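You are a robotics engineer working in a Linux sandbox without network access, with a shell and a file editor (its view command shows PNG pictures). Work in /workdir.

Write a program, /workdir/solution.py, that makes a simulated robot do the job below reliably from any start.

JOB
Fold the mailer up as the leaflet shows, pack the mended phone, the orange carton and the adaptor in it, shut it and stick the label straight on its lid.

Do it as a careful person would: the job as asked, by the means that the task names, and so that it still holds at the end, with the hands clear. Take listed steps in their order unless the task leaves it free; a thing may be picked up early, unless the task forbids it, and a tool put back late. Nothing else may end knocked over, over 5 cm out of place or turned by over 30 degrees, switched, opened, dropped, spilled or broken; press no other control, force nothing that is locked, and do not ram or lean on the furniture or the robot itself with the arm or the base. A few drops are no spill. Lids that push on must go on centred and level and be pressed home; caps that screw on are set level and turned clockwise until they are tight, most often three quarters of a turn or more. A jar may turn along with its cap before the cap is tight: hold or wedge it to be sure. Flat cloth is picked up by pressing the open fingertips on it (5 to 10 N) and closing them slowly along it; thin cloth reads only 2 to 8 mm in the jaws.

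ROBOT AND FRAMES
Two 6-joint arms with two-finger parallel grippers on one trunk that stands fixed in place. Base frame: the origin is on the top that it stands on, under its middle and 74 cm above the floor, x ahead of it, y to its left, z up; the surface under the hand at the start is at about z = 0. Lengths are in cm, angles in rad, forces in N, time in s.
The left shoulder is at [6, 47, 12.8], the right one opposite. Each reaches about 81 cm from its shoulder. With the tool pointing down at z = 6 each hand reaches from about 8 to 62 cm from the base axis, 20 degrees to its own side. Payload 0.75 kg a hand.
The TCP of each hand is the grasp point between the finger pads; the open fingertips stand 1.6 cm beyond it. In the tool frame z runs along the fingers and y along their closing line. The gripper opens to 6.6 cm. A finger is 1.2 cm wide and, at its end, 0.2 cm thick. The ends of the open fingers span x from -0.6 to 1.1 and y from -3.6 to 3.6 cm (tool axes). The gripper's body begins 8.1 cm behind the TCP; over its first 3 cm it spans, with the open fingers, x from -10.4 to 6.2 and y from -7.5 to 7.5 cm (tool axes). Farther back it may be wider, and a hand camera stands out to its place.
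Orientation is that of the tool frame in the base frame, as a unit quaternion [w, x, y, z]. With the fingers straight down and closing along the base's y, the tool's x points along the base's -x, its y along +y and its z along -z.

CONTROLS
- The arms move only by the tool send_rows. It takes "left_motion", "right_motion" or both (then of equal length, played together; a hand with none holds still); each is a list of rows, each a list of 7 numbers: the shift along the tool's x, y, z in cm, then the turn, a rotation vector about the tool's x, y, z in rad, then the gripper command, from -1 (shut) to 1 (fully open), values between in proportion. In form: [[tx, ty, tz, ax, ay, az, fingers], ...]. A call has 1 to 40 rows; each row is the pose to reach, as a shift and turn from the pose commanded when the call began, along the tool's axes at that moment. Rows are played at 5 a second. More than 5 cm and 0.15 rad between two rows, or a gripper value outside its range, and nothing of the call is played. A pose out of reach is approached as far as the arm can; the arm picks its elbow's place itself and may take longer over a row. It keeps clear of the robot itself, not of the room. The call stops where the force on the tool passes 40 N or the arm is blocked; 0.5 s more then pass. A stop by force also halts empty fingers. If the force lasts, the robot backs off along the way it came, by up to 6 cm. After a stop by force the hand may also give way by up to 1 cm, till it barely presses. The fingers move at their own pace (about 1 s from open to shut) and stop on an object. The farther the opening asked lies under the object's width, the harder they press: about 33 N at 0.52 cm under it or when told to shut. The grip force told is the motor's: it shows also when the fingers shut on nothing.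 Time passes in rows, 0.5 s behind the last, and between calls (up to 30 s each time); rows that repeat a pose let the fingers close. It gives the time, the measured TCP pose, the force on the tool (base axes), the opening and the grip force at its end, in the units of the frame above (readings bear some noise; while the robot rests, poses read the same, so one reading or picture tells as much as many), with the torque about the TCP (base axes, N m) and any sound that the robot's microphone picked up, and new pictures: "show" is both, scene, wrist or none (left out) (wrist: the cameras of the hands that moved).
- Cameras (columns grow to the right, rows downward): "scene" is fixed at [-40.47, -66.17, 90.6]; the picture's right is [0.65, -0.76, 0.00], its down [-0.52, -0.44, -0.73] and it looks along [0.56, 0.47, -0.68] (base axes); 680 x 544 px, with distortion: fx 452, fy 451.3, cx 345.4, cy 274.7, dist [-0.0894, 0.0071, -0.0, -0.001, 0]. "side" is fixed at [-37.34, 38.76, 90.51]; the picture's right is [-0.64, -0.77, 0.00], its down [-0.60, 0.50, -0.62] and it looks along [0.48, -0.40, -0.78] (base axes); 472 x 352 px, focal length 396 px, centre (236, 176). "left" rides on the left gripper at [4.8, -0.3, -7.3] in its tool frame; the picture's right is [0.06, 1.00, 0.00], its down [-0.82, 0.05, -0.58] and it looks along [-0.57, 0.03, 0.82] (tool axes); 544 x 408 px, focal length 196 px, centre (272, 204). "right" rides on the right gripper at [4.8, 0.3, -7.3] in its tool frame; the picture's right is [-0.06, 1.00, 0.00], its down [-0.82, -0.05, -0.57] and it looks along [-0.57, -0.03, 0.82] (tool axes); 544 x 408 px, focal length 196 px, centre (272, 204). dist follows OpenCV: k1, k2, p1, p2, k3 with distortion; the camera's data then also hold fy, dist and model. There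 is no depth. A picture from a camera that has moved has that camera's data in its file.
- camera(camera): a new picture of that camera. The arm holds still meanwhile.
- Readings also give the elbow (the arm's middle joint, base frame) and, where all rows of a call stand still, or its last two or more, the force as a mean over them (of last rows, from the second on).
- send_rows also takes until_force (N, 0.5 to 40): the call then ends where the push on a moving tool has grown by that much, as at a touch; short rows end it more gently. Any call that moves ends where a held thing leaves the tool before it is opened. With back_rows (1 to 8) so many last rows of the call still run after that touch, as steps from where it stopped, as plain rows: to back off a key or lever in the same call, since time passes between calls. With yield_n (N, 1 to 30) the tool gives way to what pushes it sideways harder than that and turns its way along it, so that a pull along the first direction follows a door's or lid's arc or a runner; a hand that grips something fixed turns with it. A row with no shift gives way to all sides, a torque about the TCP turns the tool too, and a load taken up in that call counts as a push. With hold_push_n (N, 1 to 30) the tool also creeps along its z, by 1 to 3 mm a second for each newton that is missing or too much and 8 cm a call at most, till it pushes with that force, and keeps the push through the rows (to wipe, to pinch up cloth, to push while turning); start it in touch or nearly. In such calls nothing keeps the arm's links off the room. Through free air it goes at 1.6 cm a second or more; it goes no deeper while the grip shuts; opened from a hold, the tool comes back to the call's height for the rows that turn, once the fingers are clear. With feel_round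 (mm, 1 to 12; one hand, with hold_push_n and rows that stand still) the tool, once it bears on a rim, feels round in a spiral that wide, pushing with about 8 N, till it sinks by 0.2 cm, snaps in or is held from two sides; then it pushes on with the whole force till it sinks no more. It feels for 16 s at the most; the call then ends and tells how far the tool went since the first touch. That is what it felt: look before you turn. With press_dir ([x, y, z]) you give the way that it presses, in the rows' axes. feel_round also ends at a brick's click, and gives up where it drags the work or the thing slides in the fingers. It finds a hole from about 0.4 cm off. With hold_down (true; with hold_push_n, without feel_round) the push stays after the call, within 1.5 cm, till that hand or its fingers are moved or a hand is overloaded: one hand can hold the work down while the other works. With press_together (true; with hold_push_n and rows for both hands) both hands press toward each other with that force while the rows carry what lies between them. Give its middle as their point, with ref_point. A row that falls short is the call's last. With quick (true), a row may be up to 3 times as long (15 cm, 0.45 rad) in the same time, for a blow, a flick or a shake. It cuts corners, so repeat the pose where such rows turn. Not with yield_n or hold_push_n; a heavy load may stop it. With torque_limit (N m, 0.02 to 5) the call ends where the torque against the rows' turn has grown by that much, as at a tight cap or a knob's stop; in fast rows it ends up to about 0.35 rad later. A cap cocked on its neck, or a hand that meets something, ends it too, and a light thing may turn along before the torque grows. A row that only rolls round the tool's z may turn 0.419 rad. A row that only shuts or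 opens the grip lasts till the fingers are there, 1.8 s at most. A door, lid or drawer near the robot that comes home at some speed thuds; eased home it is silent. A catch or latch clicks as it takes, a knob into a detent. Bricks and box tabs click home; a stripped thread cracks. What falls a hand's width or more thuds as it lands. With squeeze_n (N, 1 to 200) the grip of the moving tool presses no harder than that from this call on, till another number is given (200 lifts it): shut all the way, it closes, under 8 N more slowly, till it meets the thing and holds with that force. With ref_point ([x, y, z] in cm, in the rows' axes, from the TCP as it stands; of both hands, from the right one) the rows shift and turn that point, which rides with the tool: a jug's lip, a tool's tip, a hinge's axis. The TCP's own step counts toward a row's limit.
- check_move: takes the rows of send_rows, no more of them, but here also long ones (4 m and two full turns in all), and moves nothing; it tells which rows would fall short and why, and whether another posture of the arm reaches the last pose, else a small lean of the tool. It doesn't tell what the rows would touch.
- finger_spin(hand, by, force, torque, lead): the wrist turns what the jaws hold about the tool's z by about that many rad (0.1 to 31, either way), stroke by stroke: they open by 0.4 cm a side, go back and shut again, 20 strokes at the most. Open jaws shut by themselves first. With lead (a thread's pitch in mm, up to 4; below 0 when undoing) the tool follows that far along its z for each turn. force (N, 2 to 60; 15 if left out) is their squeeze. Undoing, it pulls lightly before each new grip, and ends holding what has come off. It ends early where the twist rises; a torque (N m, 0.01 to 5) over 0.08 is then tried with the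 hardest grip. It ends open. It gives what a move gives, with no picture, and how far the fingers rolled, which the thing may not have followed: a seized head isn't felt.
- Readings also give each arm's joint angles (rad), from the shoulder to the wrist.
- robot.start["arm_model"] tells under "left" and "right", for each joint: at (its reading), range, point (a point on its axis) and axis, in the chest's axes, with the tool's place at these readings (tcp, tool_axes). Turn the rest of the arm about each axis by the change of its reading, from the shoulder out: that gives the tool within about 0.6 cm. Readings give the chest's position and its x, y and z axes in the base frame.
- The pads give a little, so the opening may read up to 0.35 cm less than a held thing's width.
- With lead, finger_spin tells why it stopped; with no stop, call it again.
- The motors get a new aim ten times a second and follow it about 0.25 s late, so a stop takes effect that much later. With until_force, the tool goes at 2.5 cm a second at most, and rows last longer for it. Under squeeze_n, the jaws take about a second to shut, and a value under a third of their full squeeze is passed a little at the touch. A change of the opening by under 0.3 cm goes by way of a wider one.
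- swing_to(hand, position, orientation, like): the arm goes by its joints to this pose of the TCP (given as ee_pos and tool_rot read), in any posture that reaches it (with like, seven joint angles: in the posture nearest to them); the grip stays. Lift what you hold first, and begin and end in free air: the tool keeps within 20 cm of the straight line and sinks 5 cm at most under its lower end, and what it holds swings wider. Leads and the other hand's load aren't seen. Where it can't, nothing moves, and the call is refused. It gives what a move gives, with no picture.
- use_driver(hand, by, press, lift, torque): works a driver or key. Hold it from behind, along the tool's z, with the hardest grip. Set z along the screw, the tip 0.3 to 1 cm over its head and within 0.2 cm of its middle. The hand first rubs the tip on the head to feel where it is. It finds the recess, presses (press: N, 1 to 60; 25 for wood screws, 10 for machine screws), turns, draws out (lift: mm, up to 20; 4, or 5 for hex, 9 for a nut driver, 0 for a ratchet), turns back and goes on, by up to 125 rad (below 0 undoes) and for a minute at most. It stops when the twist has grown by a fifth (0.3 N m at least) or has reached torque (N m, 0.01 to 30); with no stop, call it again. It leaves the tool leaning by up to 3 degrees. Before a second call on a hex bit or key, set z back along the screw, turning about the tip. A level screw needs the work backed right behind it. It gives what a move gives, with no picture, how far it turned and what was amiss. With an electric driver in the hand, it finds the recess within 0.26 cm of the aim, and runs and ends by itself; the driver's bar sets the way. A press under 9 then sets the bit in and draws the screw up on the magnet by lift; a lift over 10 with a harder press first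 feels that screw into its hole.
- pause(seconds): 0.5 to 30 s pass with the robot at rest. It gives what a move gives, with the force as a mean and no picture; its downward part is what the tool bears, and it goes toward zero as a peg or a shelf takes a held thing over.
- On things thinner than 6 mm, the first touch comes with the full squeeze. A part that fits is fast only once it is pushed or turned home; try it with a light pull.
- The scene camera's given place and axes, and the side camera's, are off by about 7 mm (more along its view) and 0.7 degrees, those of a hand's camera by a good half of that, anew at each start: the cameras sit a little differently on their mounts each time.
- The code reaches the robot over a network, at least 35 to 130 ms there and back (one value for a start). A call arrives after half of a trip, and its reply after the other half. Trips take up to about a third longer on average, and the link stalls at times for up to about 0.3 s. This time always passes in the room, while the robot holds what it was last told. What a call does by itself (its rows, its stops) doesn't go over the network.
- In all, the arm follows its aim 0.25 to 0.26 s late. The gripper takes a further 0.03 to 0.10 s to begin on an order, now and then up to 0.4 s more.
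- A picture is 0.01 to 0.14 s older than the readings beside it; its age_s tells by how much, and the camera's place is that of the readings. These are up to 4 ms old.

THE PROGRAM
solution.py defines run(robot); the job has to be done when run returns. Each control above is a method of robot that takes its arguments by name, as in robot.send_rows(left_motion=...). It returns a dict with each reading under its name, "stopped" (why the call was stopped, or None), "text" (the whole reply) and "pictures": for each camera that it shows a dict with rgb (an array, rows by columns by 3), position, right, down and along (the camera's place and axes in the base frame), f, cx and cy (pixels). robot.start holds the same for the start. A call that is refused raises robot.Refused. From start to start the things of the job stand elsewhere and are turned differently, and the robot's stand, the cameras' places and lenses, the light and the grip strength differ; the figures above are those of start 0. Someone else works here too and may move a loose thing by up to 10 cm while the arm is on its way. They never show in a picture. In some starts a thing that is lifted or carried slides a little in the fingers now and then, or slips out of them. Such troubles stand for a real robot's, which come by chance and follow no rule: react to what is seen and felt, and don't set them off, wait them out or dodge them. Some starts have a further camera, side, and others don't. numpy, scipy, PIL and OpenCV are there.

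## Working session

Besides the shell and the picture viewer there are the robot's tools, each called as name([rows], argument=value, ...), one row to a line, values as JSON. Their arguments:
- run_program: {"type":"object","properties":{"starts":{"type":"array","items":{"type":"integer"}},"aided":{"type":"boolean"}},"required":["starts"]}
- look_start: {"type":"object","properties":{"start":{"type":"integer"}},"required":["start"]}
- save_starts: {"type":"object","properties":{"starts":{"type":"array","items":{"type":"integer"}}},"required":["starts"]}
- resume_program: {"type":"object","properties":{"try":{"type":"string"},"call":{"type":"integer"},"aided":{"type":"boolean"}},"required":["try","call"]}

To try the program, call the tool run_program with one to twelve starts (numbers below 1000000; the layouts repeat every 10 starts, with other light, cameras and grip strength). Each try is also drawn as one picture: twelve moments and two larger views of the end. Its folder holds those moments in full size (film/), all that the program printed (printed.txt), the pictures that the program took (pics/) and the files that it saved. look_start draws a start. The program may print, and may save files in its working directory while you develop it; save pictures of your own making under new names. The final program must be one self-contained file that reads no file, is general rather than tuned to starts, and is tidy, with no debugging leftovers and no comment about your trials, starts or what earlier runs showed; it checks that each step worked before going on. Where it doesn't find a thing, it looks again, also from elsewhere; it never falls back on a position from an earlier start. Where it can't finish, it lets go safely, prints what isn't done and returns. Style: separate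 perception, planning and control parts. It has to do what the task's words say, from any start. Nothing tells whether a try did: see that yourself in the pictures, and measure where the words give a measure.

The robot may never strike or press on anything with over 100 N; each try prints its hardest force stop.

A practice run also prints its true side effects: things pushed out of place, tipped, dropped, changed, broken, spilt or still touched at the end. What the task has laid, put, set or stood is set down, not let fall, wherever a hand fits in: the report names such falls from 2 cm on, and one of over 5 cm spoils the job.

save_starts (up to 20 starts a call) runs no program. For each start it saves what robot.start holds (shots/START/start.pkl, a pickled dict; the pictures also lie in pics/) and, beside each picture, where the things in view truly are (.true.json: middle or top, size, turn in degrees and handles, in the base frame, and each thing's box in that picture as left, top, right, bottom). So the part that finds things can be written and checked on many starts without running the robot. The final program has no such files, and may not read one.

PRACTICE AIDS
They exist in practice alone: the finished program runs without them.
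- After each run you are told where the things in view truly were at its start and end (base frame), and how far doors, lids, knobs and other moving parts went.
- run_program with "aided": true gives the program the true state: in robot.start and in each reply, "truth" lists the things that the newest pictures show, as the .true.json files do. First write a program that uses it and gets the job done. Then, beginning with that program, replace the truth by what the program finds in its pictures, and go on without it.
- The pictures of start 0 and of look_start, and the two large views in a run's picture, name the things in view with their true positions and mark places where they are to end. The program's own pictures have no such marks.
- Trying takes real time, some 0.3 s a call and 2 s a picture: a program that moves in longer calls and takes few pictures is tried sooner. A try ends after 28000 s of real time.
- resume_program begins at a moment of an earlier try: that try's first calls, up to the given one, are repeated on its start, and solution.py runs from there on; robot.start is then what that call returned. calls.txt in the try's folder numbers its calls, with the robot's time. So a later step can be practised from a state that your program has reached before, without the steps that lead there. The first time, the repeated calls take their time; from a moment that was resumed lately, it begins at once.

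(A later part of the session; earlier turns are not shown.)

```bash
cd /workdir; cat runs/118_start124/log.txt | cut -c1-330; cat dev/stub.py; ls runs/118_start124 | head -50
```

```text
## 0 find the mailer and the th c0 0s
   find_blank (array([17., -7.,  0.]), np.float64(0.0)) 2.6001871563925607
   label None  [1.02 0.48]
   label (array([ 29.7, -33.2,   7.5]), 1) ERR [0.33 0.26] 1 [2.02 1.  ]
   phone (array([ 5.8, 23.3,  0.8]), 12) ERR [0.17 0.06] 2 [1.8  0.86]
   carton (array([15.4, 32.8,  0.8]), 42) ERR [0.16 0.12] -0 [1.69 1.  ]
   adaptor (array([32.5, 15.4,  1. ]), 11) ERR [-0.67 -0.2 ] -1 [2.32 0.98]
## 1 bring the mailer to its pl c40 54s
   phone (array([ 5.8, 23.2,  0.8]), 11) ERR [0.23 0.01] 1 [0.86 1.  ]
   adaptor (array([32.5, 15.5,  1. ]), 13) ERR [-0.67 -0.12] 1 [0.86 0.98]
  c68 [17.5 -6.2] 0 t0   [t2] ERR [0.3  0.23] -0.1 
  c76 [21.8 -1.4] 5 t0   [t2] ERR [0.22 0.16] 0.4 
## 2 lift the front edge c76 116s
  c85 [21.8 -1.4] 5 t0   [t2] ERR [0.22 0.21] 0.5 
  c113 [21.85 -1.02] 5 t16 back=16 outerR=3 base=17  [t2] ERR [0.31 0.13] -0.1 
## 3 crease the front wall c113 181s
  c126 [21.9 -0.8] 4 t0 front=28  [t3] ERR [0.29 0.15] 0.6 
## 4 fold the back wall c126 197s
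  c132 [21.88 -0.82] 4 t15 base=16  [t4] ERR [0.37 0.21] 0.5 
  c140 [21.9 -0.8] 4 t0   [t4] ERR [0.26 0.3 ] 0.4 
  c149 [21.8 -0.9] 4 t0 back=71 wingL=7  [t4] ERR [0.32 0.29] 0.2 
## 5 fold the front wall c149 225s
  c155 [21.8 -0.9] 4 t0   [t4] ERR [0.28 0.33] 0.2 
  c163 [21.8 -0.9] 4 t0   [t2] ERR [0.25 0.07] 0.4 
  c172 [23.8 -0.6] 9 t0 back=66 front=74  [t3] ERR [0.3  0.16] 0.7 
## 6 prop the back wall c172 251s
  c182 [23.5 -0.5] 8 t0 front=85  [t3] ERR [ 0.27 -0.09] -0.2 
  c187 [22.4 -0.7] 8 t1   [t3] ERR [ 0.18 -0.15] -0.3 
  c193 [22.3 -0.7] 7 t0   [t3] ERR [ 0.27 -0.1 ] 0.7 
  c202 [22.2 -0.8] 6 t0 back=82 backearR=-61  [t2] ERR [0.21 0.04] 0.4 
## 7 turn the left back ear in c202 297s
  c218 [22.  -0.9] 7 t0 backearL=58  [t4] ERR [0.24 0.33] 0.2 
  c227 [22.  -0.9] 7 t1 backearL=92  [t2] ERR [0.24 0.15] 0.3 
## 8 turn the left front ear in c227 339s
  c237 [22.  -0.9] 7 t1 frontearL=91  [t2] ERR [0.13 0.17] 0.6 
## 9 roll the left side over c237 355s
  c248 [21.6 -2.6] 8 t1 back=80 innerL=3 topL=3 outerL=5  [t2] ERR [0.22 0.19] 0.0 
  c253 [21.6 -2.7] 8 t0 back=84 front=92  [t2] ERR [0.17 0.28] -0.1 
  c260 [21.6 -2.6] 8 t0 innerL=11 topL=47 outerL=90 front=87  [t3] ERR [0.21 0.03] 0.4 
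   >> call 261 stopped in row 17 (left hand): the held thing left the tool; the commanded pose is now the measured one [[3.4, -10.1, 0.6], [3.9, 9.8, 19.6]] -> [[-0.7, -1.4, -4.0], [0.9, 1.5, 1.2]]
  c266 [21.9 -2.8] 7 t0 backearL=90 innerL=56 topL=88  [t3] ERR [-0.11  0.05] 0.7 
  c279 [21.6 -2.7] 8 t2 topL=50 outerL=51  [t3] ERR [ 0.16 -0.08] 1.1 innerL+54 topL+52 outerL+39
roll the left side over: not yet as it should be.
  c287 [21.6 -2.8] 9 t2 back=78 backearR=-58  [s3] ERR [0.16 0.2 ] -0.0 backearR+5 outerR+5 innerR-6
  c301 [21.6 -2.6] 9 t1 backearL=85 outerL=41  [t4] ERR [ 0.18 -0.01] -0.0 backearL+6 outerL+11 outerR+6 innerR-6
  c306 [21.9 -1.2] 5 t1   [t4] ERR [ 0.17 -0.13] 0.5 backearL+6 outerL+11 outerR+5 innerR-6
  c312 [21.9 -1. ] 5 t1 backearR=-51  [t4] ERR [ 0.18 -0.02] 0.6 backearL+6 outerL+10
  c321 [21.9 -1.1] 5 t1 back=92 backearR=-59  [t3] ERR [0.17 0.01] 0.3 back-10 outerL+10
   >> call 331 stopped in row 8 (left hand): the force on the tool passed its limit at 51 N (the readings are from after the stop); the commanded pose is now the measured one [[4.0, -9.4, 1.1], [-3.2, 1.9, 15.4]] -> [[-7.5, 27.5, 27.4], [1.3, -1.7, 3.5]]
roll the left side over: a move ended early: stopped in row 8 (left hand): the force on the tool passed its limit at 51 N (the readings are from after the stop); the commanded pose is now the measured one.
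  c339 [21.5 -1.3] 7 t0 back=84 backearR=-55 wingL=4 backearL=92 topL=80  [s3] ERR [0.14 0.23] 0.5 backearR+5 innerL+54 topL-48
  c353 [21.4 -1.1] 7 t0   [t3] ERR [ 0.23 -0.05] 0.1 innerL+53 topL-49
  c358 [21.6 -1.1] 6 t1   [t3] ERR [ 0.25 -0.06] -0.2 innerL+53 topL-48
  c364 [21.6 -1. ] 6 t1 back=81  [t3] ERR [0.3  0.02] -0.0 innerL+53 topL-49
  c373 [21.6 -1. ] 6 t1 back=92 backearR=-59  [t2] ERR [0.25 0.07] -0.2 back-10 innerL+53 topL-49
   >> call 383 stopped in row 7 (left hand): the force on the tool passed its limit at 40 N (the readings are from after the stop); the commanded pose is now the measured one [[3.7, -9.2, 0.6], [-4.1, 2.0, 15.5]] -> [[0.5, -1.8, 1.7], [2.0, -2.9, 4.8]]
roll the left side over: a move ended early: stopped in row 7 (left hand): the force on the tool passed its limit at 40 N (the readings are from after the stop); the commanded pose is now the measured one.
  c395 [21.4 -1.3] 9 t2 back=73 backearR=-53 innerL=-6 front=75  [s3] ERR [ 0.39 -0.04] 0.0 innerL+55 topL-51 frontearL-62
  c406 [21.4 -1. ] 8 t2 front=88  [t3] ERR [ 0.3  -0.17] -0.2 innerL+54 topL-52 frontearL-62
  c411 [21.9 -1.1] 6 t1   [t3] ERR [ 0.25 -0.09] 0.3 innerL+54 topL-52 frontearL-62
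  c417 [21.9 -0.8] 6 t2 backearR=-49  [t3] ERR [ 0.28 -0.06] -0.2 innerL+53 topL-52 frontearL-62
  c426 [21.8 -0.9] 5 t1 back=91 backearR=-61  [t2] ERR [0.26 0.01] 0.3 back-9 innerL+53 topL-53 frontearL-62
   >> call 436 stopped in row 8 (left hand): the force on the tool passed its limit at 40 N (the readings are from after the stop); the commanded pose is now the measured one [[1.0, -0.7, 4.7], [-3.6, 2.5, 17.3]] -> [[2.0, -2.6, 0.3], [-0.6, -0.6, 2.5]]
roll the left side over: a move ended early: stopped in row 8 (left hand): the force on the tool passed its limit at 40 N (the readings are from after the stop); the commanded pose is now the measured one.
  c448 [22.  -1.5] 9 t2 back=74 backearR=-54 front=75  [s3] ERR [0.34 0.06] -0.4 innerL+55 topL-50 frontearL-58
GIVEN UP 4 tries did not do it
mended phone [12.9 33.9  0.8] 53 0 [0.0, 1.6]; orange carton [-1.9 34.8  0.8] -57 0 [0.0, 1.6]; adaptor [20.5 38.5  1.1] 67 0 [0.0, 2.1]; label [  2.2 -32.9   7.5] 82 0 [7.4, 7.6]; 


# ---------------- development harness ----------------
import pickle, time, os, sys, traceback, copy
np.set_printoptions(precision=2, suppress=True, linewidth=200)
_print=print; LOUD=False
def print(*a,**k):
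    text=' '.join(map(str,a))
    with open('log.txt','a') as f: f.write(text+k.get('end','\n'))
    if LOUD or not text.startswith(('  ','##')): _print(*a,**k)
TRUTH={}; T0=time.time(); CALLS=[0]; NOW={}; CLOCK=[0]; SEEN={}
SHORT={'mailer lid':'lid','mailer tuck flap':'tuck','mailer back wall':'back','mailer front wall':'front'}
for _s,_n in(('left','L'),('right','R')):
    for _a,_b in(('lid wing','wing'),('back ear','backear'),('front ear','frontear'),('inner wall','inner'),('outer wall','outer'),('wall top','top')): SHORT[f'mailer {_s} {_a}']=_b+_n
LONG={'phone':'mended phone','carton':'orange carton','adaptor':'adaptor'}
PREV=[None]
def _note(reply):
    CLOCK[0]=reply.get('clock',CLOCK[0])
    odd=[l for l in reply['text'].split('\n') if l and not l.startswith(('taken','clock','left_','right_','chest','left joints allow','right joints allow','stops so far'))]
    if odd and CALLS[0]: print('   >> call',CALLS[0],' | '.join(odd)[:200],*([PREV[0],'->',[reply.get(h+'_wrist_force') for h in HANDS]] if reply.get('stopped') else []))
    if 'left_wrist_force' in reply: PREV[0]=[reply.get(h+'_wrist_force') for h in HANDS]
    for t in reply.get('truth') or []:
        TRUTH[t['name']]=t; SEEN[t['name']]=CALLS[0]
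        if 'now' in t: NOW[SHORT[t['name']]]=t['now']
class Spy:
    def __init__(s,r): s._r=r; s.start=r.start; s.Refused=r.Refused
    def __getattr__(s,n):
        f=getattr(s._r,n)
        def g(**kw):
            r=f(**kw); CALLS[0]+=1; _note(r); return r
        return g
def true_mailer():
    t=TRUTH['mailer']; tilt=t['tilt']; yaw=t['yaw']+90; c=vec(*t['centre'])
    base=float(np.degrees(np.arcsin(np.clip((c[2]-.15)/6.15,0,1)))) if tilt>2 else 0
    return flat_pose(*(c[:2]-6.15*(1-cosd(base))*vec(cosd(yaw),sind(yaw))),yaw),{**NOW,'base':base}
def true_item(n): t=TRUTH[LONG[n]]; return Block.standing(*t['centre'][:2],t['yaw']+90,ITEMS[n])
def true_label():
    t=TRUTH['label']; F=flat_pose(*t['centre'][:2],t['yaw']+90,7.5)
    return F@Pose((-(4.5-t['size'][1]/2),0,0)) if t['size'][1]<8.5 else F
def fmt(a): return ' '.join(f'{k}={v:.0f}' for k,v in a.items() if abs(v)>1.5)
def plain(o):
    if isinstance(o,Pose): return ('@Pose',o.p,o.R)
    if isinstance(o,Block): return ('@Block',plain(o.pose),o.size)
    if isinstance(o,Hand): return ('@Hand',o.name)
    if isinstance(o,View): return ('@View',dict(name=o.name,png=cv2.imencode('.png',o.rgb)[1],pose=plain(o.pose),focal=o.focal,centre=o.centre,dist=o.dist,joints=o.joints,opening=o.opening))
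    if isinstance(o,dict): return {k:plain(v) for k,v in o.items()}
    if isinstance(o,(list,tuple,set)): return type(o)(plain(v) for v in o)
    return o
def unplain(o,hands=None):
    if isinstance(o,tuple) and o and isinstance(o[0],str) and o[0][0]=='@':
        if o[0]=='@Pose': return Pose(o[1],o[2])
        if o[0]=='@Block': return Block(unplain(o[1]),o[2])
        if o[0]=='@Hand': return hands[o[1]]
        d=o[1]; P=unplain(d['pose'])
        v=View(dict(rgb=cv2.imdecode(d['png'],1),position=P.p,right=P.R[:,0],down=P.R[:,1],along=P.R[:,2],f=d['focal'][0],fy=d['focal'][1],cx=d['centre'][0]+.5,cy=d['centre'][1]+.5,dist=d['dist']),d['name'])
        v.joints,v.opening=d['joints'],d['opening']; return v
    if isinstance(o,dict): return {k:unplain(v,hands) for k,v in o.items()}
    if isinstance(o,(list,tuple,set)): return type(o)(unplain(v,hands) for v in o)
    return o
JOB=[None]; STEP=['']
def dump(kind,**d):
    j=JOB[0]
    pickle.dump(plain(dict(d,kind=kind,step=STEP[0],truth=dict(TRUTH),now=dict(NOW),age={k:CALLS[0]-c for k,c in SEEN.items()},mailer=dict(j.mailer.__dict__),blocks=j.blocks,
        tips={n:h.tip for n,h in j.rig.hands.items()},values={n:h.model.values for n,h in j.rig.hands.items()})),open(f'obs_{CALLS[0]:04d}_{kind}.pkl','wb'))
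def save_state(job,number,first):
    S=dict(number=number,calls=CALLS[0],start=first,now=dict(NOW),truth=dict(TRUTH),seen=dict(SEEN),mailer=job.mailer.__dict__,fixed=job.rig.fixed_cameras,clicks=job.rig.clicks,
      job={k:v for k,v in job.__dict__.items() if k not in('rig','left','right','mailer','phases')},
      hands={n:dict({k:v for k,v in h.__dict__.items() if k not in('chain','model','moves')},values=h.model.values) for n,h in job.rig.hands.items()})
    pickle.dump(plain(S),open(f'state_{number:02d}.pkl','wb'))
def load_state(robot,path):
    S=pickle.load(open('/workdir/runs/'+path,'rb')); spy=Spy(robot); spy.start=S['start']; job=Job(spy); S=unplain(S,job.rig.hands)
    CALLS[0]=S['calls']; NOW.update(S['now']); TRUTH.update(S['truth']); SEEN.update(S['seen']); job.__dict__.update(S['job']); job.mailer.__dict__.update(S['mailer'])
    job.rig.fixed_cameras,job.rig.clicks=S['fixed'],S['clicks']
    for n,h in job.rig.hands.items(): h.model.values=S['hands'][n].pop('values'); h.__dict__.update(S['hands'][n])
    return job,S['number'],S['start']
RESUME=None; STOP=99; USE_TRUTH=set(); MAXFAIL=3
def wrap_perception():
    g=globals()
    for meth in('track','search'):
        def f(self,views,*a,_real=getattr(Mailer,meth,None),_n=meth,**k):
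            dump(_n,views=views,args=a); msg=''; r=True
            if _real and 'mailer' not in USE_TRUTH: t=time.time(); r=_real(self,views,*a,**k); msg=f' [{_n[0]}{self.usual_misfit:.0f}]'
            if self.pose is None: return r
            if 'mailer' in TRUTH:
                P,A=true_mailer()
                if 'mailer' in USE_TRUTH: self.pose,self.angles=P,A
                else:
                    e=self.pose.minus(P); msg+=f' ERR {e[:2]} {np.degrees(e[5]):.1f} '+' '.join(f'{k}{self.angles.get(k,0)-v:+.0f}' for k,v in A.items() if abs(self.angles.get(k,0)-v)>5)
                print(f'  c{CALLS[0]} {P.p[:2]} {P.yaw:.0f} t{TRUTH["mailer"]["tilt"]}',fmt({k:v for k,v in A.items() if abs(v-LAST.get(k,0))>2.5}),msg); LAST.update({k:v for k,v in A.items() if abs(v-LAST.get(k,0))>2.5})
            else: print(f'  c{CALLS[0]} {self.pose.p[:2]} {self.pose.yaw:.0f}',fmt({k:v for k,v in self.angles.items() if abs(v-LAST.get(k,0))>2.5}),msg); LAST.update({k:v for k,v in self.angles.items() if abs(v-LAST.get(k,0))>2.5})
            return r
        setattr(Mailer,meth,f)
    def item(name,views,mailer,*a,_real=g.get('locate_item')):
        dump('item'+name,views=views,args=a)
        if 'items' in USE_TRUTH: return true_item(name) if LONG[name] in TRUTH else None
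        r=_real(name,views,mailer,*a); t=true_item(name) if LONG[name] in TRUTH else None
        print('  ',name,None if r is None else (r.pose.p.round(1),round(r.pose.yaw)),'' if t is None or r is None else f'ERR {(r.pose.p-t.pose.p)[:2]} {wrap(r.pose.yaw-t.pose.yaw,180):.0f}',np.array(DEBUG[-1])); return r
    def label(views,*a,_real=g.get('locate_label')):
        dump('label',views=views,args=a)
        if 'label' in USE_TRUTH: return true_label() if 'label' in TRUTH else None
        r=_real(views,*a); t=true_label() if 'label' in TRUTH else None
        print('   label',None if r is None else (r.p.round(1),round(r.yaw)),'' if t is None or r is None else f'ERR {(r.p-t.p)[:2]} {wrap(r.yaw-t.yaw):.0f}',np.array(DEBUG[-1])); return r
    def held(view,tip,_real=g.get('locate_held_label')):
        dump('held',views=view,args=(tip,)); t=TRUTH.get('label'); T=None
        if t:
            c=tip.inv()@vec(*t['centre']); T=(c[2]+4.5,Pose((c[0],0,0)))
        if 'label' in USE_TRUTH: print('   held',T[0],T[1].p); return T if abs(c[1])<2 and 0<c[2]<5 else None
        r=_real(view,tip); print('   held',r and (r[0].round(1),r[1].p.round(1),np.degrees(logm(r[1].R)).round(0)),'TRUE',T and (T[0].round(1),T[1].p.round(1)),DEBUG[-1][0]); return r
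    for n in('lies_in_box','locate_stuck_label','find_blank'):
        def f(*a,_real=g[n],_n=n):
            r=_real(*a); print('  ',_n,(r.p,round(r.yaw,1)) if isinstance(r,Pose) else r,np.array(DEBUG[-1])); return r
        g[n]=f
    g['locate_item'],g['locate_label'],g['locate_held_label']=item,label,held
LAST={}
def run(robot):
    wrap_perception()
    if RESUME: job,begin,first=load_state(robot,RESUME)
    else: _note(robot.start); job,begin,first=Job(Spy(robot)),0,robot.start
    JOB[0]=job; steps=job.steps(); FIRST[0]=first
    for number,step in list(enumerate(steps))[begin:STOP]:
        save_state(job,number,first); STEP[0]=step[0]; print(f'## {number} {step[0][:26]} c{CALLS[0]} {CLOCK[0]:.0f}s')
        try: job.attempt(*step)
        except Failed as e: print('GIVEN UP',e); break
        except Exception: print(traceback.format_exc()); return
    else:
        save_state(job,number+1,first); print('END call',CALLS[0])
        if STOP>len(steps): job.finish()
    for n in list(LONG.values())+['label']:
        if n in TRUTH and job.mailer.pose: t=TRUTH[n]; print(n,(job.mailer.pose.inv()@vec(*t['centre'])).round(1),round(wrap(t['yaw']-job.mailer.pose.yaw,180)),t['tilt'],t['foot_top_z'],end='; ')

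def brief(h,t,cams=('side',),keys=None):
    j=JOB[0]
    for c in cams:
        if c in j.rig.fixed_cameras or c in j.rig.hands: j.rig.look(c)
    P,A=true_mailer(); Bi=P.inv(); s=h.moves.suffix; e=(Bi@h.tip).minus(Bi@h.goal)
    print(f'  c{CALLS[0]}',t,'tip',(Bi@h.tip).p.round(1),'err',e[:3].round(1),'F',(Bi.R@h.force).round(0),'w',h.opening,
          ' '.join(f'{k[:6]}={A.get(k,0):.0f}' for k in keys or ('outer'+s,'top'+s,'inner'+s,'front','back')),P.p[:2].round(1),round(P.yaw,1),TRUTH['mailer']['tilt'],'clk',j.rig.clicks)
FIRST=[None]
def mark(n): save_state(JOB[0],n,FIRST[0]); print('mark',n,'call',CALLS[0])
EXP=None
_run=run
def run(robot):
    if not EXP: return _run(robot)
    wrap_perception(); job,begin,FIRST[0]=load_state(robot,RESUME); JOB[0]=job
    try: EXP(job)
    except Exception: print(traceback.format_exc())

def _release(self,gap,_r=Job.release):
    P=true_mailer()[0] if 'mailer' in TRUTH else self.mailer.pose
    if DBG: self.rig.look('scene'); P=true_mailer()[0]; print('   release tip',(P.inv()@self.left.tip).p,'goal',(self.mailer.pose.inv()@self.left.goal).p,'box moved',(self.mailer.pose.inv()@P).p)
    _r(self,gap)
Job.release=_release; DBG=False

def snap(cams=('right',)):
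    for c in cams:
        v=JOB[0].rig.look(c); cv2.imwrite(f'snap_{CALLS[0]:04d}_{c}.png',v.rgb[...,::-1])
calls.txt
film
film.png
log.txt
obs_0034_label.pkl
obs_0036_label.pkl
obs_0040_itemadaptor.pkl
obs_0040_itemcarton.pkl
obs_0040_itemphone.pkl
obs_0042_itemphone.pkl
obs_0053_itemadaptor.pkl
obs_0068_track.pkl
obs_0076_track.pkl
obs_0085_track.pkl
obs_0113_track.pkl
obs_0126_track.pkl
obs_0132_track.pkl
obs_0140_track.pkl
obs_0149_track.pkl
obs_0155_track.pkl
obs_0163_track.pkl
obs_0172_track.pkl
obs_0182_track.pkl
obs_0187_track.pkl
obs_0193_track.pkl
obs_0202_track.pkl
obs_0218_track.pkl
obs_0227_track.pkl
obs_0237_track.pkl
obs_0248_track.pkl
obs_0253_track.pkl
obs_0260_track.pkl
obs_0266_track.pkl
obs_0279_track.pkl
obs_0287_search.pkl
obs_0301_track.pkl
obs_0306_track.pkl
obs_0312_track.pkl
obs_0321_track.pkl
obs_0339_search.pkl
obs_0353_track.pkl
obs_0358_track.pkl
obs_0364_track.pkl
obs_0373_track.pkl
obs_0395_search.pkl
obs_0406_track.pkl
obs_0411_track.pkl
obs_0417_track.pkl
obs_0426_track.pkl
obs_0448_search.pkl
```

```bash
cd /workdir; cat src/40_control.py; sed -n 255,285p runs/118_start124/calls.txt | cut -c1-260
```

```text
# =============================================================================
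# Control
# =============================================================================

HANDS = {"left": 1, "right": -1}
ROW_TIME = 0.2


def read_pose(reply, hand):
    w, x, y, z = reply[hand + "_tool_rot"]
    return Pose(reply[hand + "_ee_pos"], Rotation.from_quat([x, y, z, w]).as_matrix())


class Hand:
    """One arm: its model, its latest readings, what it was told and what is wanted of it."""

    def __init__(self, start, name):
        self.name, self.side, self.moves = name, HANDS[name], Moves(HANDS[name])
        self.chain = Chain(start, name)
        camera = View(start["pictures"][name], name).pose
        self.model = ArmModel(self.chain, read_pose(start, name).inv() @ camera)
        self.read(start)
        self.accept_place()
        self.gap, self.load, self.push_depth = self.opening, NO_LOAD, 0.0

    def read(self, reply):
        self.read_tcp = read_pose(reply, self.name)
        self.joints = self.chain.inverse(self.read_tcp, np.array(reply[self.name + "_joint angles"])[JOINTS])
        self.force = vec(*reply[self.name + "_wrist_force"])
        self.opening = reply[self.name + "_opening"]

    def guess_aim(self):
        """After a stop the robot aims at where it stood; from there it has sagged a little."""
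        sag, play = self.chain.sag_and_play(self.joints)
        self.aim, self.aim_known = self.chain.forward(self.joints - np.clip(0, sag - play, sag + play)), False

    def accept_place(self):
        self.guess_aim()
        self.wanted, self.lean, self.push = self.joints.copy(), np.zeros(6), np.zeros(3)

    @property
    def tip(self):
        return self.model.tip(self.joints)

    @property
    def goal(self):
        return self.model.tip(self.wanted)

    def balls(self):
        return arm_balls(self.model, self.joints, self.opening, self.load)

    def aim_for(self, joints):
        """The TCP pose to command so that the joints, with their sag and friction, get to these angles."""
        step = joints - self.wanted
        self.lean = np.where(np.abs(step) > 3e-4, np.sign(step), self.lean)
        self.wanted = joints
        sag, play = self.chain.sag_and_play(joints)
        lead = self.chain.deflection(joints, self.push, self.push_depth)
        self.lean = np.where(np.abs(lead) > 0.2 * play, np.sign(lead), self.lean)
        return self.chain.forward(joints - sag + self.lean * play + lead)

    def solve(self, tip, seed):
        """Joint angles for a tip pose. At the end of a joint's range the tool may lean a little."""
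        def error(joints):
            return self.model.tip(joints).minus(tip) * [1, 1, 1, 2, 2, 2]

        joints, (low, high) = self.model.joints_for(tip, seed), self.chain.limits.T + [[0.05], [-0.05]]
        if np.linalg.norm(error(np.clip(joints, low, high))) > 0.02:
            joints = least_squares(error, np.clip(seed, low, high), bounds=(low, high)).x
        if np.linalg.norm(error(joints)) > 0.25:
            raise Failed(f"the {self.name} hand cannot reach {tip.p.round(1)}")
        return joints

    def line(self, waypoints, speed):
        """Rows (joints, opening) along straight lines through waypoints (tip pose, opening)."""
        rows, pose, joints, gap = [], self.goal, self.wanted, self.gap
        for end, end_gap in waypoints:
            delta = end.minus(pose)
            count = int(max(np.linalg.norm(delta[:3]) / min(speed * ROW_TIME, 3.0), np.linalg.norm(delta[3:]) / 0.1,
                            abs(end_gap - gap) / 1.4)) + 1
            for k in range(1, count + 1):
                joints = self.solve(pose.nudged(delta * k / count), joints)
                rows.append((joints, gap + (end_gap - gap) * k / count))
            pose, gap = end, end_gap
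        return rows

    def through(self, route, gap, speed):
        """Rows along straight lines in joint space."""
        rows, joints = [], self.wanted
        for end in route:
            count = int(np.linalg.norm((end - joints) * JOINT_REACH) / (speed * ROW_TIME)) + 1
            rows += [(joints + (end - joints) * k / count, gap) for k in range(1, count + 1)]
            joints = end
        return rows


class Rig:
    """Both arms, the cameras and the microphone."""

    def __init__(self, robot):
        self.robot = robot
        self.hands = {name: Hand(robot.start, name) for name in HANDS}
        self.fixed_cameras = {name: None for name in robot.start["pictures"] if name not in HANDS}
        self.clicks = 0

    def call(self, control, **arguments):
        try:
            reply = getattr(self.robot, control)(**arguments)
        except self.robot.Refused as refusal:
            raise Failed(f"{control} was refused: {refusal}") from None
        if control != "camera":
            for hand in self.hands.values():
                hand.read(reply)
        self.clicks += sum(line.count("click") for line in reply["text"].split("\n") if "heard" in line)
        return reply

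    def look(self, name):
        view = View(self.call("camera", camera=name)["pictures"][name], name)
        if name in HANDS:
            hand = self.hands[name]
            view.joints, view.opening, view.pose = hand.joints, hand.opening, hand.model.camera(hand.joints)
        else:
            view.pose = self.fixed_cameras[name] or view.pose
        return view

    def look_all(self):
        return [self.look(name) for name in [*self.fixed_cameras, *self.hands]]

    def wait(self, seconds):
        self.call("pause", seconds=seconds)

    def swing(self, hand, tip):
        """Goes through free air by the joints; this also makes the commanded pose known."""
        joints = hand.model.joints_for(tip, hand.wanted)
        aim = hand.aim_for(joints)
        x, y, z, w = Rotation.from_matrix(aim.R).as_quat().tolist()
        reply = self.call("swing_to", hand=hand.name, position=aim.p.tolist(), orientation=[w, x, y, z],
                          like=np.insert(joints, 2, 0.0).tolist())
        hand.aim, hand.aim_known = aim, True
        if reply["stopped"]:
            hand.accept_place()
            raise Failed(f"the {hand.name} hand was stopped: {reply['stopped']}")

    def play(self, paths):
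        """Plays rows (joints, opening) for one hand or both together."""
        rows, last = [], {hand: hand.aim for hand in paths}
        for k in range(max(len(path) for path in paths.values())):
            row = {hand: path[min(k, len(path) - 1)] for hand, path in paths.items()}
            aims = {hand: hand.aim_for(joints) for hand, (joints, _) in row.items()}
            steps = {hand: aims[hand].minus(last[hand]) for hand in paths}
            parts = int(max(max(np.linalg.norm(d[:3]) / 4.8, np.linalg.norm(d[3:]) / 0.145) for d in steps.values())) + 1
            rows += [{hand: (last[hand].nudged(steps[hand] * i / parts), row[hand][1]) for hand in paths}
                     for i in range(1, parts + 1)]
            last = aims
        try:
            while rows:
                rows = self.send(rows)
        except Failed:
            for hand in self.hands.values():
                hand.accept_place()
            raise

    def send(self, rows):
        """Sends the first of these rows {hand: (aim, opening)} and gives back those that are left."""
        motions = {}
        for hand in rows[0]:
            to_tool, motion = hand.aim.inv(), []
            for row in rows[:40]:
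                hand.aim, hand.gap = row[hand]
                step = to_tool @ hand.aim
                motion.append([*step.p.tolist(), *logm(step.R).tolist(), float(np.clip(2 * hand.gap / FULL_OPENING - 1, -1, 1))])
            motions[hand.name + "_motion"] = motion
        reply = self.call("send_rows", **motions)
        if reply["stopped"] and "left the tool" in reply["stopped"] and not any(len(hand.load) for hand in rows[0]):
            # A panel that slides off empty fingers is no reason to stop.
            return self.take_up(rows[int(re.search(r"stopped in row (\d+)", reply["text"]).group(1)) - 1:])
        if reply["stopped"] or "out of reach" in reply["text"]:
            raise Failed(f"a move ended early: {reply['stopped'] or 'out of reach'}")
        return rows[40:]

    def take_up(self, rows):
        """Rows that go on after a stop, which has made both hands go slack."""
        holding = {hand: (hand.aim, hand.gap) for hand in self.hands.values() if hand not in rows[0] and hand.push.any()}
        for hand in self.hands.values():
            hand.guess_aim()
        waiting = {hand: (hand.aim, gap) for hand, (_, gap) in rows[0].items()}
        rows = [{**holding, **row} for row in [waiting] * 3 + rows]
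        halfway = [{hand: (hand.aim.nudged(aim.minus(hand.aim) / 2), gap) for hand, (aim, gap) in row.items()} for row in rows[:4:3]]
        return halfway[:1] + rows[:3] + [{**halfway[1], **holding}] + rows[3:]
255 374.9 s send_rows
256 376.1 s send_rows
257 376.2 s camera
258 376.3 s camera
259 376.3 s camera
260 376.4 s camera
261 380.8 s send_rows
262 383.5 s send_rows
263 383.6 s camera
264 383.6 s camera
265 383.7 s camera
266 383.8 s camera
267 386.1 s send_rows
268 387.3 s send_rows
269 389.2 s send_rows
270 390.2 s send_rows
271 391.3 s send_rows
272 392.5 s send_rows
273 393.7 s send_rows
274 395.1 s send_rows
275 396.6 s send_rows
276 396.7 s camera
277 396.8 s camera
278 396.9 s camera
279 396.9 s camera
280 398.6 s send_rows
281 400.0 s send_rows
282 405.8 s send_rows
283 406.6 s swing_to
284 406.7 s camera
285 406.8 s camera
```

```bash
cd /workdir; cat src/35_moves.py | sed -n 1,260p
```

```text
# ---- the hands' paths, in the mailer's frame ----

def look_up(table, x):
    """The other columns of a table at a value of its first."""
    first, *others = np.array(table, float).T
    return [np.interp(x, first, column) for column in others]


def finger_at(point, axes, gap, towards):
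    """The waypoint (tip pose, opening) that puts the finger on the side `towards` at a point."""
    return Pose(point, axes) @ Pose((0, -np.sign(axes[:, 1] @ towards) * gap / 2, 0)), gap


def backed(waypoint, distance):
    return waypoint[0] @ Pose((0, 0, -distance)), waypoint[1]


def raised(waypoint, height):
    return waypoint[0].shifted(height * EZ), waypoint[1]


def opened(waypoint, gap):
    return waypoint[0], gap


SHUT_FINGER_EDGES = np.array([(x, s * y, -depth) for depth in np.arange(0, 8, 0.1) for s in (1, -1)
                              for x in (-0.5 - 0.31 * depth, 0.5 + 0.24 * depth)
                              for y in (0.073 * depth, 0.23 + 0.34 * depth)])


def stick_behind(angles, panels, u, v, axes):
    """The waypoint at which the shut fingers just touch the back of level panels, their tip behind a point."""
    pose = panel_poses(angles)[panels[0]]
    points = SHUT_FINGER_EDGES @ (pose.R.T @ axes).T + (u, v, 0)
    behind = np.any([beside_panel(name, points) == 0 for name in panels], axis=0)
    return Pose(pose @ vec(u, v, -points[behind, 2].max()), axes), 0


# A stance is (azimuth, tilt, camera): see Moves.stance.
# (back wall's angle, distance from its crease, v, azimuth, tilt)
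BACK_WALL_UP = [(25, 13.9, 14, 90, 56), (38, 13.9, 13.8, 80, 62), (52, 13.5, 13.3, 65, 72), (70, 12, 12, 55, 72),
                (85, 9, 8, 55, 62), (100, 6, 5, 55, 52), (115, 6, 4, 52, 48), (130, 6, 3, 50, 45),
                (145, 6, 3, 45, 42), (160, 6, 3, 45, 42), (170, 6, 3, 45, 42)]
BACK_WALL_RELEASE = [(150, 6, 4, 50, 45), (130, 6, 4, 50, 45), (110, 6, 4, 50, 45), (90, 6, 4, 50, 45), (65, 6, 6, 60, 62)]
# Strokes of (ear's angle, stance). The lid is in the way of a back ear, so that takes two.
EAR_STROKES = {"front": [[(-15, 150, 25, -60), (15, 140, 22, -60), (45, 120, 22, -30), (75, 100, 22, 0),
                          (105, 100, 22, 0), (135, 80, 20, 0), (170, 60, 22, 0)]],
               "back": [[(-15, 65, 52, 120), (20, 72, 52, 125), (105, 80, 52, 150)],
                        [(35, 165, 40, 10), (90, 165, 33, 0), (170, 168, 33, 0)]]}
# (outer wall's angle, angle of the two further creases, distance from the base, tilt, camera)
SIDE_UP = [(10, 0, 13.7, 30, 30), (25, 4, 13.2, 30, 30), (45, 6, 12.8, 32, 30), (60, 8, 12.6, 35, 30),
           (75, 10, 12.5, 35, 30), (90, 12, 12.5, 35, 25)]
# (inner wall's angle to the base, distance from its crease, tilt, camera, opening, outer (1) or inner (-1) finger)
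SIDE_OVER = [(125, 4.6, 35, 20, 4, 1), (140, 4.5, 37, 18, 4, 1), (148, 4.5, 38, 18, 2, 1), (151, 4.4, 34, 18, 0, 1),
             (152, 4.3, 24, 15, 0, -1), (153, 4.2, 23, 15, 3, -1), (154, 4, 24, 15, 6.6, -1)]
SIDE_DOWN = [(161, 4, 31, 15, 6.3, -1), (170, 4, 32, 15, 5.9, -1), (190, 4, 28, 12, 5.7, -1),
             (210, 4, 20, 8, 4.9, -1), (230, 4.2, 12, 4, 3.8, -1)]
SIDE_PRESS = (3, 3.2, 42)  # u, z, lean
# (wing's angle, lid's angle, u and v in the flat blank, stance)
WING_STROKE = [(-15, 8, 17.6, 13.8, 45, 50, 170), (15, 10, 17.6, 13.8, 50, 50, 170), (45, 16, 17.8, 13.9, 65, 35, 155),
               (75, 18, 18, 13.9, 85, 27, 150), (105, 12, 18.3, 13.8, 120, 27, 125), (135, 0, 18.3, 13.8, 140, 27, 120),
               (155, -8, 18.3, 13.8, 150, 35, 120), (176, -8, 18.3, 13.8, 165, 45, 120)]
# For each thing its v in the box, and the way (u, z, lean) of the middle of its underside.
WAYS_IN = {"phone": (1.5, [(-1.3, 9, 22), (0.3, 5.5, 19), (3.1, 2.2, 18), (3.4, 1.15, 18)]),
           "carton": (4, [(-1.5, 9, 22), (-1.1, 5.5, 10), (-1.5, 2.8, -2), (-1.9, 0.8, -4)]),
           "adaptor": (-4, [(-1.5, 9, 22), (-1.1, 5.5, 10), (-1.3, 2.8, -2), (-1.6, 0.5, -4)])}
GRASP_HEIGHT = 0.5
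# (lid's angle from shut, tuck flap's angle, the fingers' distances from their crease on lid and flap, tilt)
LID_DOWN = [(99, 59, 1.5, 4.2, 40), (92, 88, 2, 4.3, 40), (70, 100, 3, 4.3, 35), (45, 110, 4, 4.2, 25),
            (33, 110, 4, 4, 20), (22, 100, 4, 3.3, 15)]
# (lid's angle from shut, distance from the flap's crease, lean, tilt)
LID_HOME = [(15, 3.5, 15, 10), (8, 3, 8, 5), (0, 3, 0, 0)]
LID_TOP, LID_MIDDLE = 7.15, 0.2


class Moves:
    """Waypoints for one hand. The figures are the left hand's; for the right hand they are mirrored."""

    def __init__(self, side):
        self.side, self.suffix = side, "L" if side > 0 else "R"
        self.mirror, self.outward = vec(1, side, 1), side * EY

    def stance(self, azimuth, tilt, camera):
        """Tool axes: the hand leans by tilt towards azimuth, and its camera looks from the heading `camera`."""
        body = vec(cosd(azimuth) * sind(tilt), sind(azimuth) * sind(tilt), cosd(tilt))
        return tool_axes(-self.mirror * body, self.mirror * vec(cosd(camera), sind(camera), 0))

    def at(self, u, v, z, stance, gap=0):
        return Pose(self.mirror * (u, v, z), self.stance(*stance)), gap

    def parked(self):
        """In the base frame."""
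        return self.at(26, 30, 27, (0, 0, 135), FULL_OPENING)

    def over_blank(self):
        """Varied poses from which the hand's camera sees the blank, in base axes from its middle."""
        return [self.at(4, 4, 20, (0, 0, 180), FULL_OPENING), self.at(4, 12, 12, (160, 30, 117), FULL_OPENING),
                self.at(12, 4, 15, (0, 0, 59), FULL_OPENING), self.at(6, 12, 11, (29, 32, 31), FULL_OPENING),
                self.at(8, -4, 13, (90, 31, 180), FULL_OPENING)]

    def lookouts(self):
        """Poses, in the base frame, from which the hand's camera looks down on its side of the table."""
        return [self.at(x, y, 22, (azimuth, 25, azimuth + 180), FULL_OPENING)
                for x, y, azimuth in ((22, 29, -50), (27, 42, -15), (10, 22, -80), (30, 15, -50))]

    def in_notch(self, slack=0.0, z=0.0, lean=0):
        """Shut fingers in the notch between a back ear and a wing. Leaning to the front, they reach farther."""
        return Pose(self.mirror * (13.8 + slack / 4, 12.3 + slack, z), turn(EY, -lean) @ self.stance(90, -7, 0)), 0

    # -- holding --

    def on_back_wall(self):
        return self.at(8.9, -3.5, CARD, (85, 35, 170))

    def on_base(self):
        return self.at(0, -2, CARD, (70, 35, 136))

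    def on_base_from_front(self, aside):
        return self.at(-3.3, 4, CARD, (165 - aside, 42, -aside), 5)

    def on_base_at_back(self):
        return self.at(3, -1, CARD, (100, 30, 0))

    def round_front_wall(self, angle, height=5.3, gap=0):
        pose, _ = self.at(-HALF_DEPTH, 6, CARD / 2 + height, (90, 25, 90))
        return hinge(vec(-HALF_DEPTH, 0, CARD / 2), EY, angle - 90) @ pose, gap

    # -- front and back wall --

    def before_edge(self, distance, z, base_angle=0):
        """One finger before the blank's front edge, which is tipped up about the back crease."""
        edge = hinge(vec(HALF_DEPTH, 0, 0), EY, base_angle) @ (self.mirror * (-13.25, 6, 0))
        return finger_at(edge + (-distance, 0, z), self.stance(180, 8, 90), 5, -EX)

    def at_front(self, u, z):
        axes = turn(EY, -35) @ self.stance(90, 25, 90)
        return finger_at(self.mirror * (u, 7, z), axes, 3, -EX)

    def behind_front_wall(self, angle):
        u, _, z = panel_poses({"front": angle})["front"] @ vec(-HALF_DEPTH - 5.5, 0, -0.05)
        return self.at_front(u, z)

    def under_wing(self, outside=0.0, z=0.8):
        return self.at(19.8, 14 + outside, z, (90, 52, 90))

    def behind_back_wall(self, angle, distance, v, azimuth, tilt):
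        panels = ["back", "backear" + self.suffix, "lid", "wing" + self.suffix]
        return stick_behind({"back": angle}, panels, HALF_DEPTH + distance, self.side * v,
                            self.stance(azimuth, tilt, azimuth))

    # -- ears --

    def round_back_ear(self, wall_angle, ear_angle, gap=0):
        name = "backear" + self.suffix
        pose, _ = self.at(HALF_DEPTH, 13.6, CARD / 2 + 3.8, (90, 40, 90))
        on_ear = panel_poses({"back": 90})["back"].inv() @ pose
        return panel_poses({"back": wall_angle, name: ear_angle})[name] @ on_ear, gap

    def behind_ear(self, wall, stroke, angle, wall_angle=86):
        name = wall + "ear" + self.suffix
        return stick_behind({wall: wall_angle, name: angle}, [name], 9.15 if wall == "back" else -9.15,
                            self.side * 14.3, self.stance(*look_up(stroke, angle)))

    # -- side walls --

    def on_inner_wall(self, outer, top, inner, distance):
        names = [name + self.suffix for name in ("outer", "top", "inner")]
        return panel_poses(dict(zip(names, (outer, top, inner))))[names[2]] @ (self.mirror * (-1.2, 18.1 + distance, -0.05))

    def under_side(self, v, z):
        return finger_at(self.mirror * (-1.2, v, z), self.stance(90, 30, 30), 4, self.outward)

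    def raising_side(self, outer, bend, distance, tilt, camera):
        axes = turn(EY, -5 * outer / 90) @ self.stance(90, tilt, camera)
        return finger_at(self.on_inner_wall(outer, bend, bend, distance - 7.8), axes, 4, self.outward)

    def curling_side(self, angle, distance, tilt, camera, gap, finger):
        top = min(angle - 102, 92)
        axes = turn(EY, -5) @ self.stance(90, tilt, camera)
        return finger_at(self.on_inner_wall(90, top, angle - 90 - top, distance), axes, gap, finger * self.outward)

    def regaining_side(self, outer):
        """The open fingers round a curled side that has sprung back to this angle."""
        pose, gap = self.curling_side(185, 4, 29, 12, FULL_OPENING, -1)
        return pose.shifted(self.mirror * (0, 4 * cosd(outer), 4 * sind(outer) - 4)), gap

    def astride_side(self, u, z, lean, gap):
        """A finger on either side of the double wall. Leaning far forward brings the gripper's body down on its ridge."""
        return finger_at(self.mirror * (u, 10.5, z), turn(EY, -lean) @ self.stance(90, 0, 0), gap, self.outward)

    # -- wings, tuck flap and lid --

    def behind_wing(self, angle, lid_angle=None):
        name = "wing" + self.suffix
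        usual, u, v, *stance = look_up(WING_STROKE, angle)
        angles = {"back": 86, "lid": usual if lid_angle is None else lid_angle, name: angle}
        return stick_behind(angles, [name], u, self.side * v, self.stance(*stance))

    def round_tuck(self, lid_angle, tuck_angle, gap=0):
        axes = tool_axes(-EX * cosd(30) - self.outward * sind(30), self.outward)
        return panel_poses({"back": 85, "lid": lid_angle, "tuck": tuck_angle})["tuck"] @ Pose(
            self.mirror * (28.8, 2, CARD / 2), axes), gap

    def astride_lid(self, ajar, tuck_angle, on_lid, on_tuck, tilt):
        """One finger behind the lid and one behind the tuck flap."""
        poses = panel_poses({"back": 86, "lid": 94 - ajar, "tuck": tuck_angle})
        a, b = poses["lid"] @ vec(25.2 - on_lid, 0, 0), poses["tuck"] @ vec(25.2 + on_tuck, 0, 0)
        down = np.cross(EY, unit(a - b))
        down *= -np.sign(down[2])
        return Pose((a + b) / 2, tool_axes(down * cosd(tilt) - self.outward * sind(tilt), self.outward)), np.linalg.norm(a - b)

    def on_lid(self, ajar, distance, lean, tilt):
        point = panel_poses({"back": 87, "lid": 93 - ajar})["lid"] @ vec(25.2 - distance, 0, -CARD / 2)
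        return finger_at(point, turn(EY, -lean) @ self.stance(90, tilt, 90), FULL_OPENING, EX)

    # -- packing and labelling --

    def packing(self, name, stage):
        """The tip's pose on the way into the box, for a thing that is held as planned."""
        v, way = WAYS_IN[name]
        u, z, lean = way[stage]
        return Pose(self.mirror * (u, v, z), turn(EY, -lean)) @ Pose((0, 0, GRASP_HEIGHT), self.stance(0, 0, 90))

    def with_label(self, x, z, elevation, gap=0):
        """The fingers point along x and down; the rear or lower one is at (x, z)."""
        axes = tool_axes(vec(cosd(elevation), 0, -sind(elevation)), self.outward)
        return finger_at(vec(x, 0, z), axes, gap, -EX)

    def over_held_label(self):
        return [self.at(10, 2, LID_TOP + 7, (0, 0, 15), FULL_OPENING)] + [
            self.dabbing(u, v, height, FULL_OPENING) for u, v, height in ((4, 2.5, 7), (6, 6, 9), (2, 7, 11))]

    def dabbing(self, u, v=0.0, height=0.0, gap=0):
        return self.at(u, v, LID_TOP + height, (60, 30, 150), gap)


# ---- where the mailer is worked on ----

WALLS_UP = {"front": 87, "back": 85}
LEFT_ROLLED = {**WALLS_UP, "outerL": 90, "topL": 85, "innerL": 95, "frontearL": 90, "backearL": 90}
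TRAY = {**LEFT_ROLLED, "outerR": 90, "topR": 85, "innerR": 95, "frontearR": 90, "backearR": 90}


def side_keys(moves):
    """The waypoints of the work on one side that need the most room."""
    return ([moves.behind_ear(wall, stroke, angle) for wall, strokes in EAR_STROKES.items() for stroke in strokes
             for angle in (stroke[0][0], stroke[-1][0])]
            + [moves.under_side(26.5, 0.3), moves.curling_side(*SIDE_OVER[0]), moves.astride_side(*SIDE_PRESS, 3.6)]
            + [moves.raising_side(*row) for row in SIDE_UP[1:5:2]] + [moves.round_front_wall(87, 9, 3)])


def work_phases():
    """For each phase: the mailer's usual place, its shape, and each hand's key waypoints."""
    left, right = Moves(1), Moves(-1)
    walls = {"left": [left.in_notch(), left.on_back_wall(), left.on_base(), left.on_base_at_back(), left.under_wing(3)]
             + [left.behind_back_wall(*row) for row in BACK_WALL_UP[::3]] + side_keys(left),
             "right": [right.in_notch(), right.before_edge(1.5, 0), right.at_front(-15.5, 0.5), right.behind_front_wall(165),
                       right.on_base_from_front(15), right.round_front_wall(87, 9, 3)]
```

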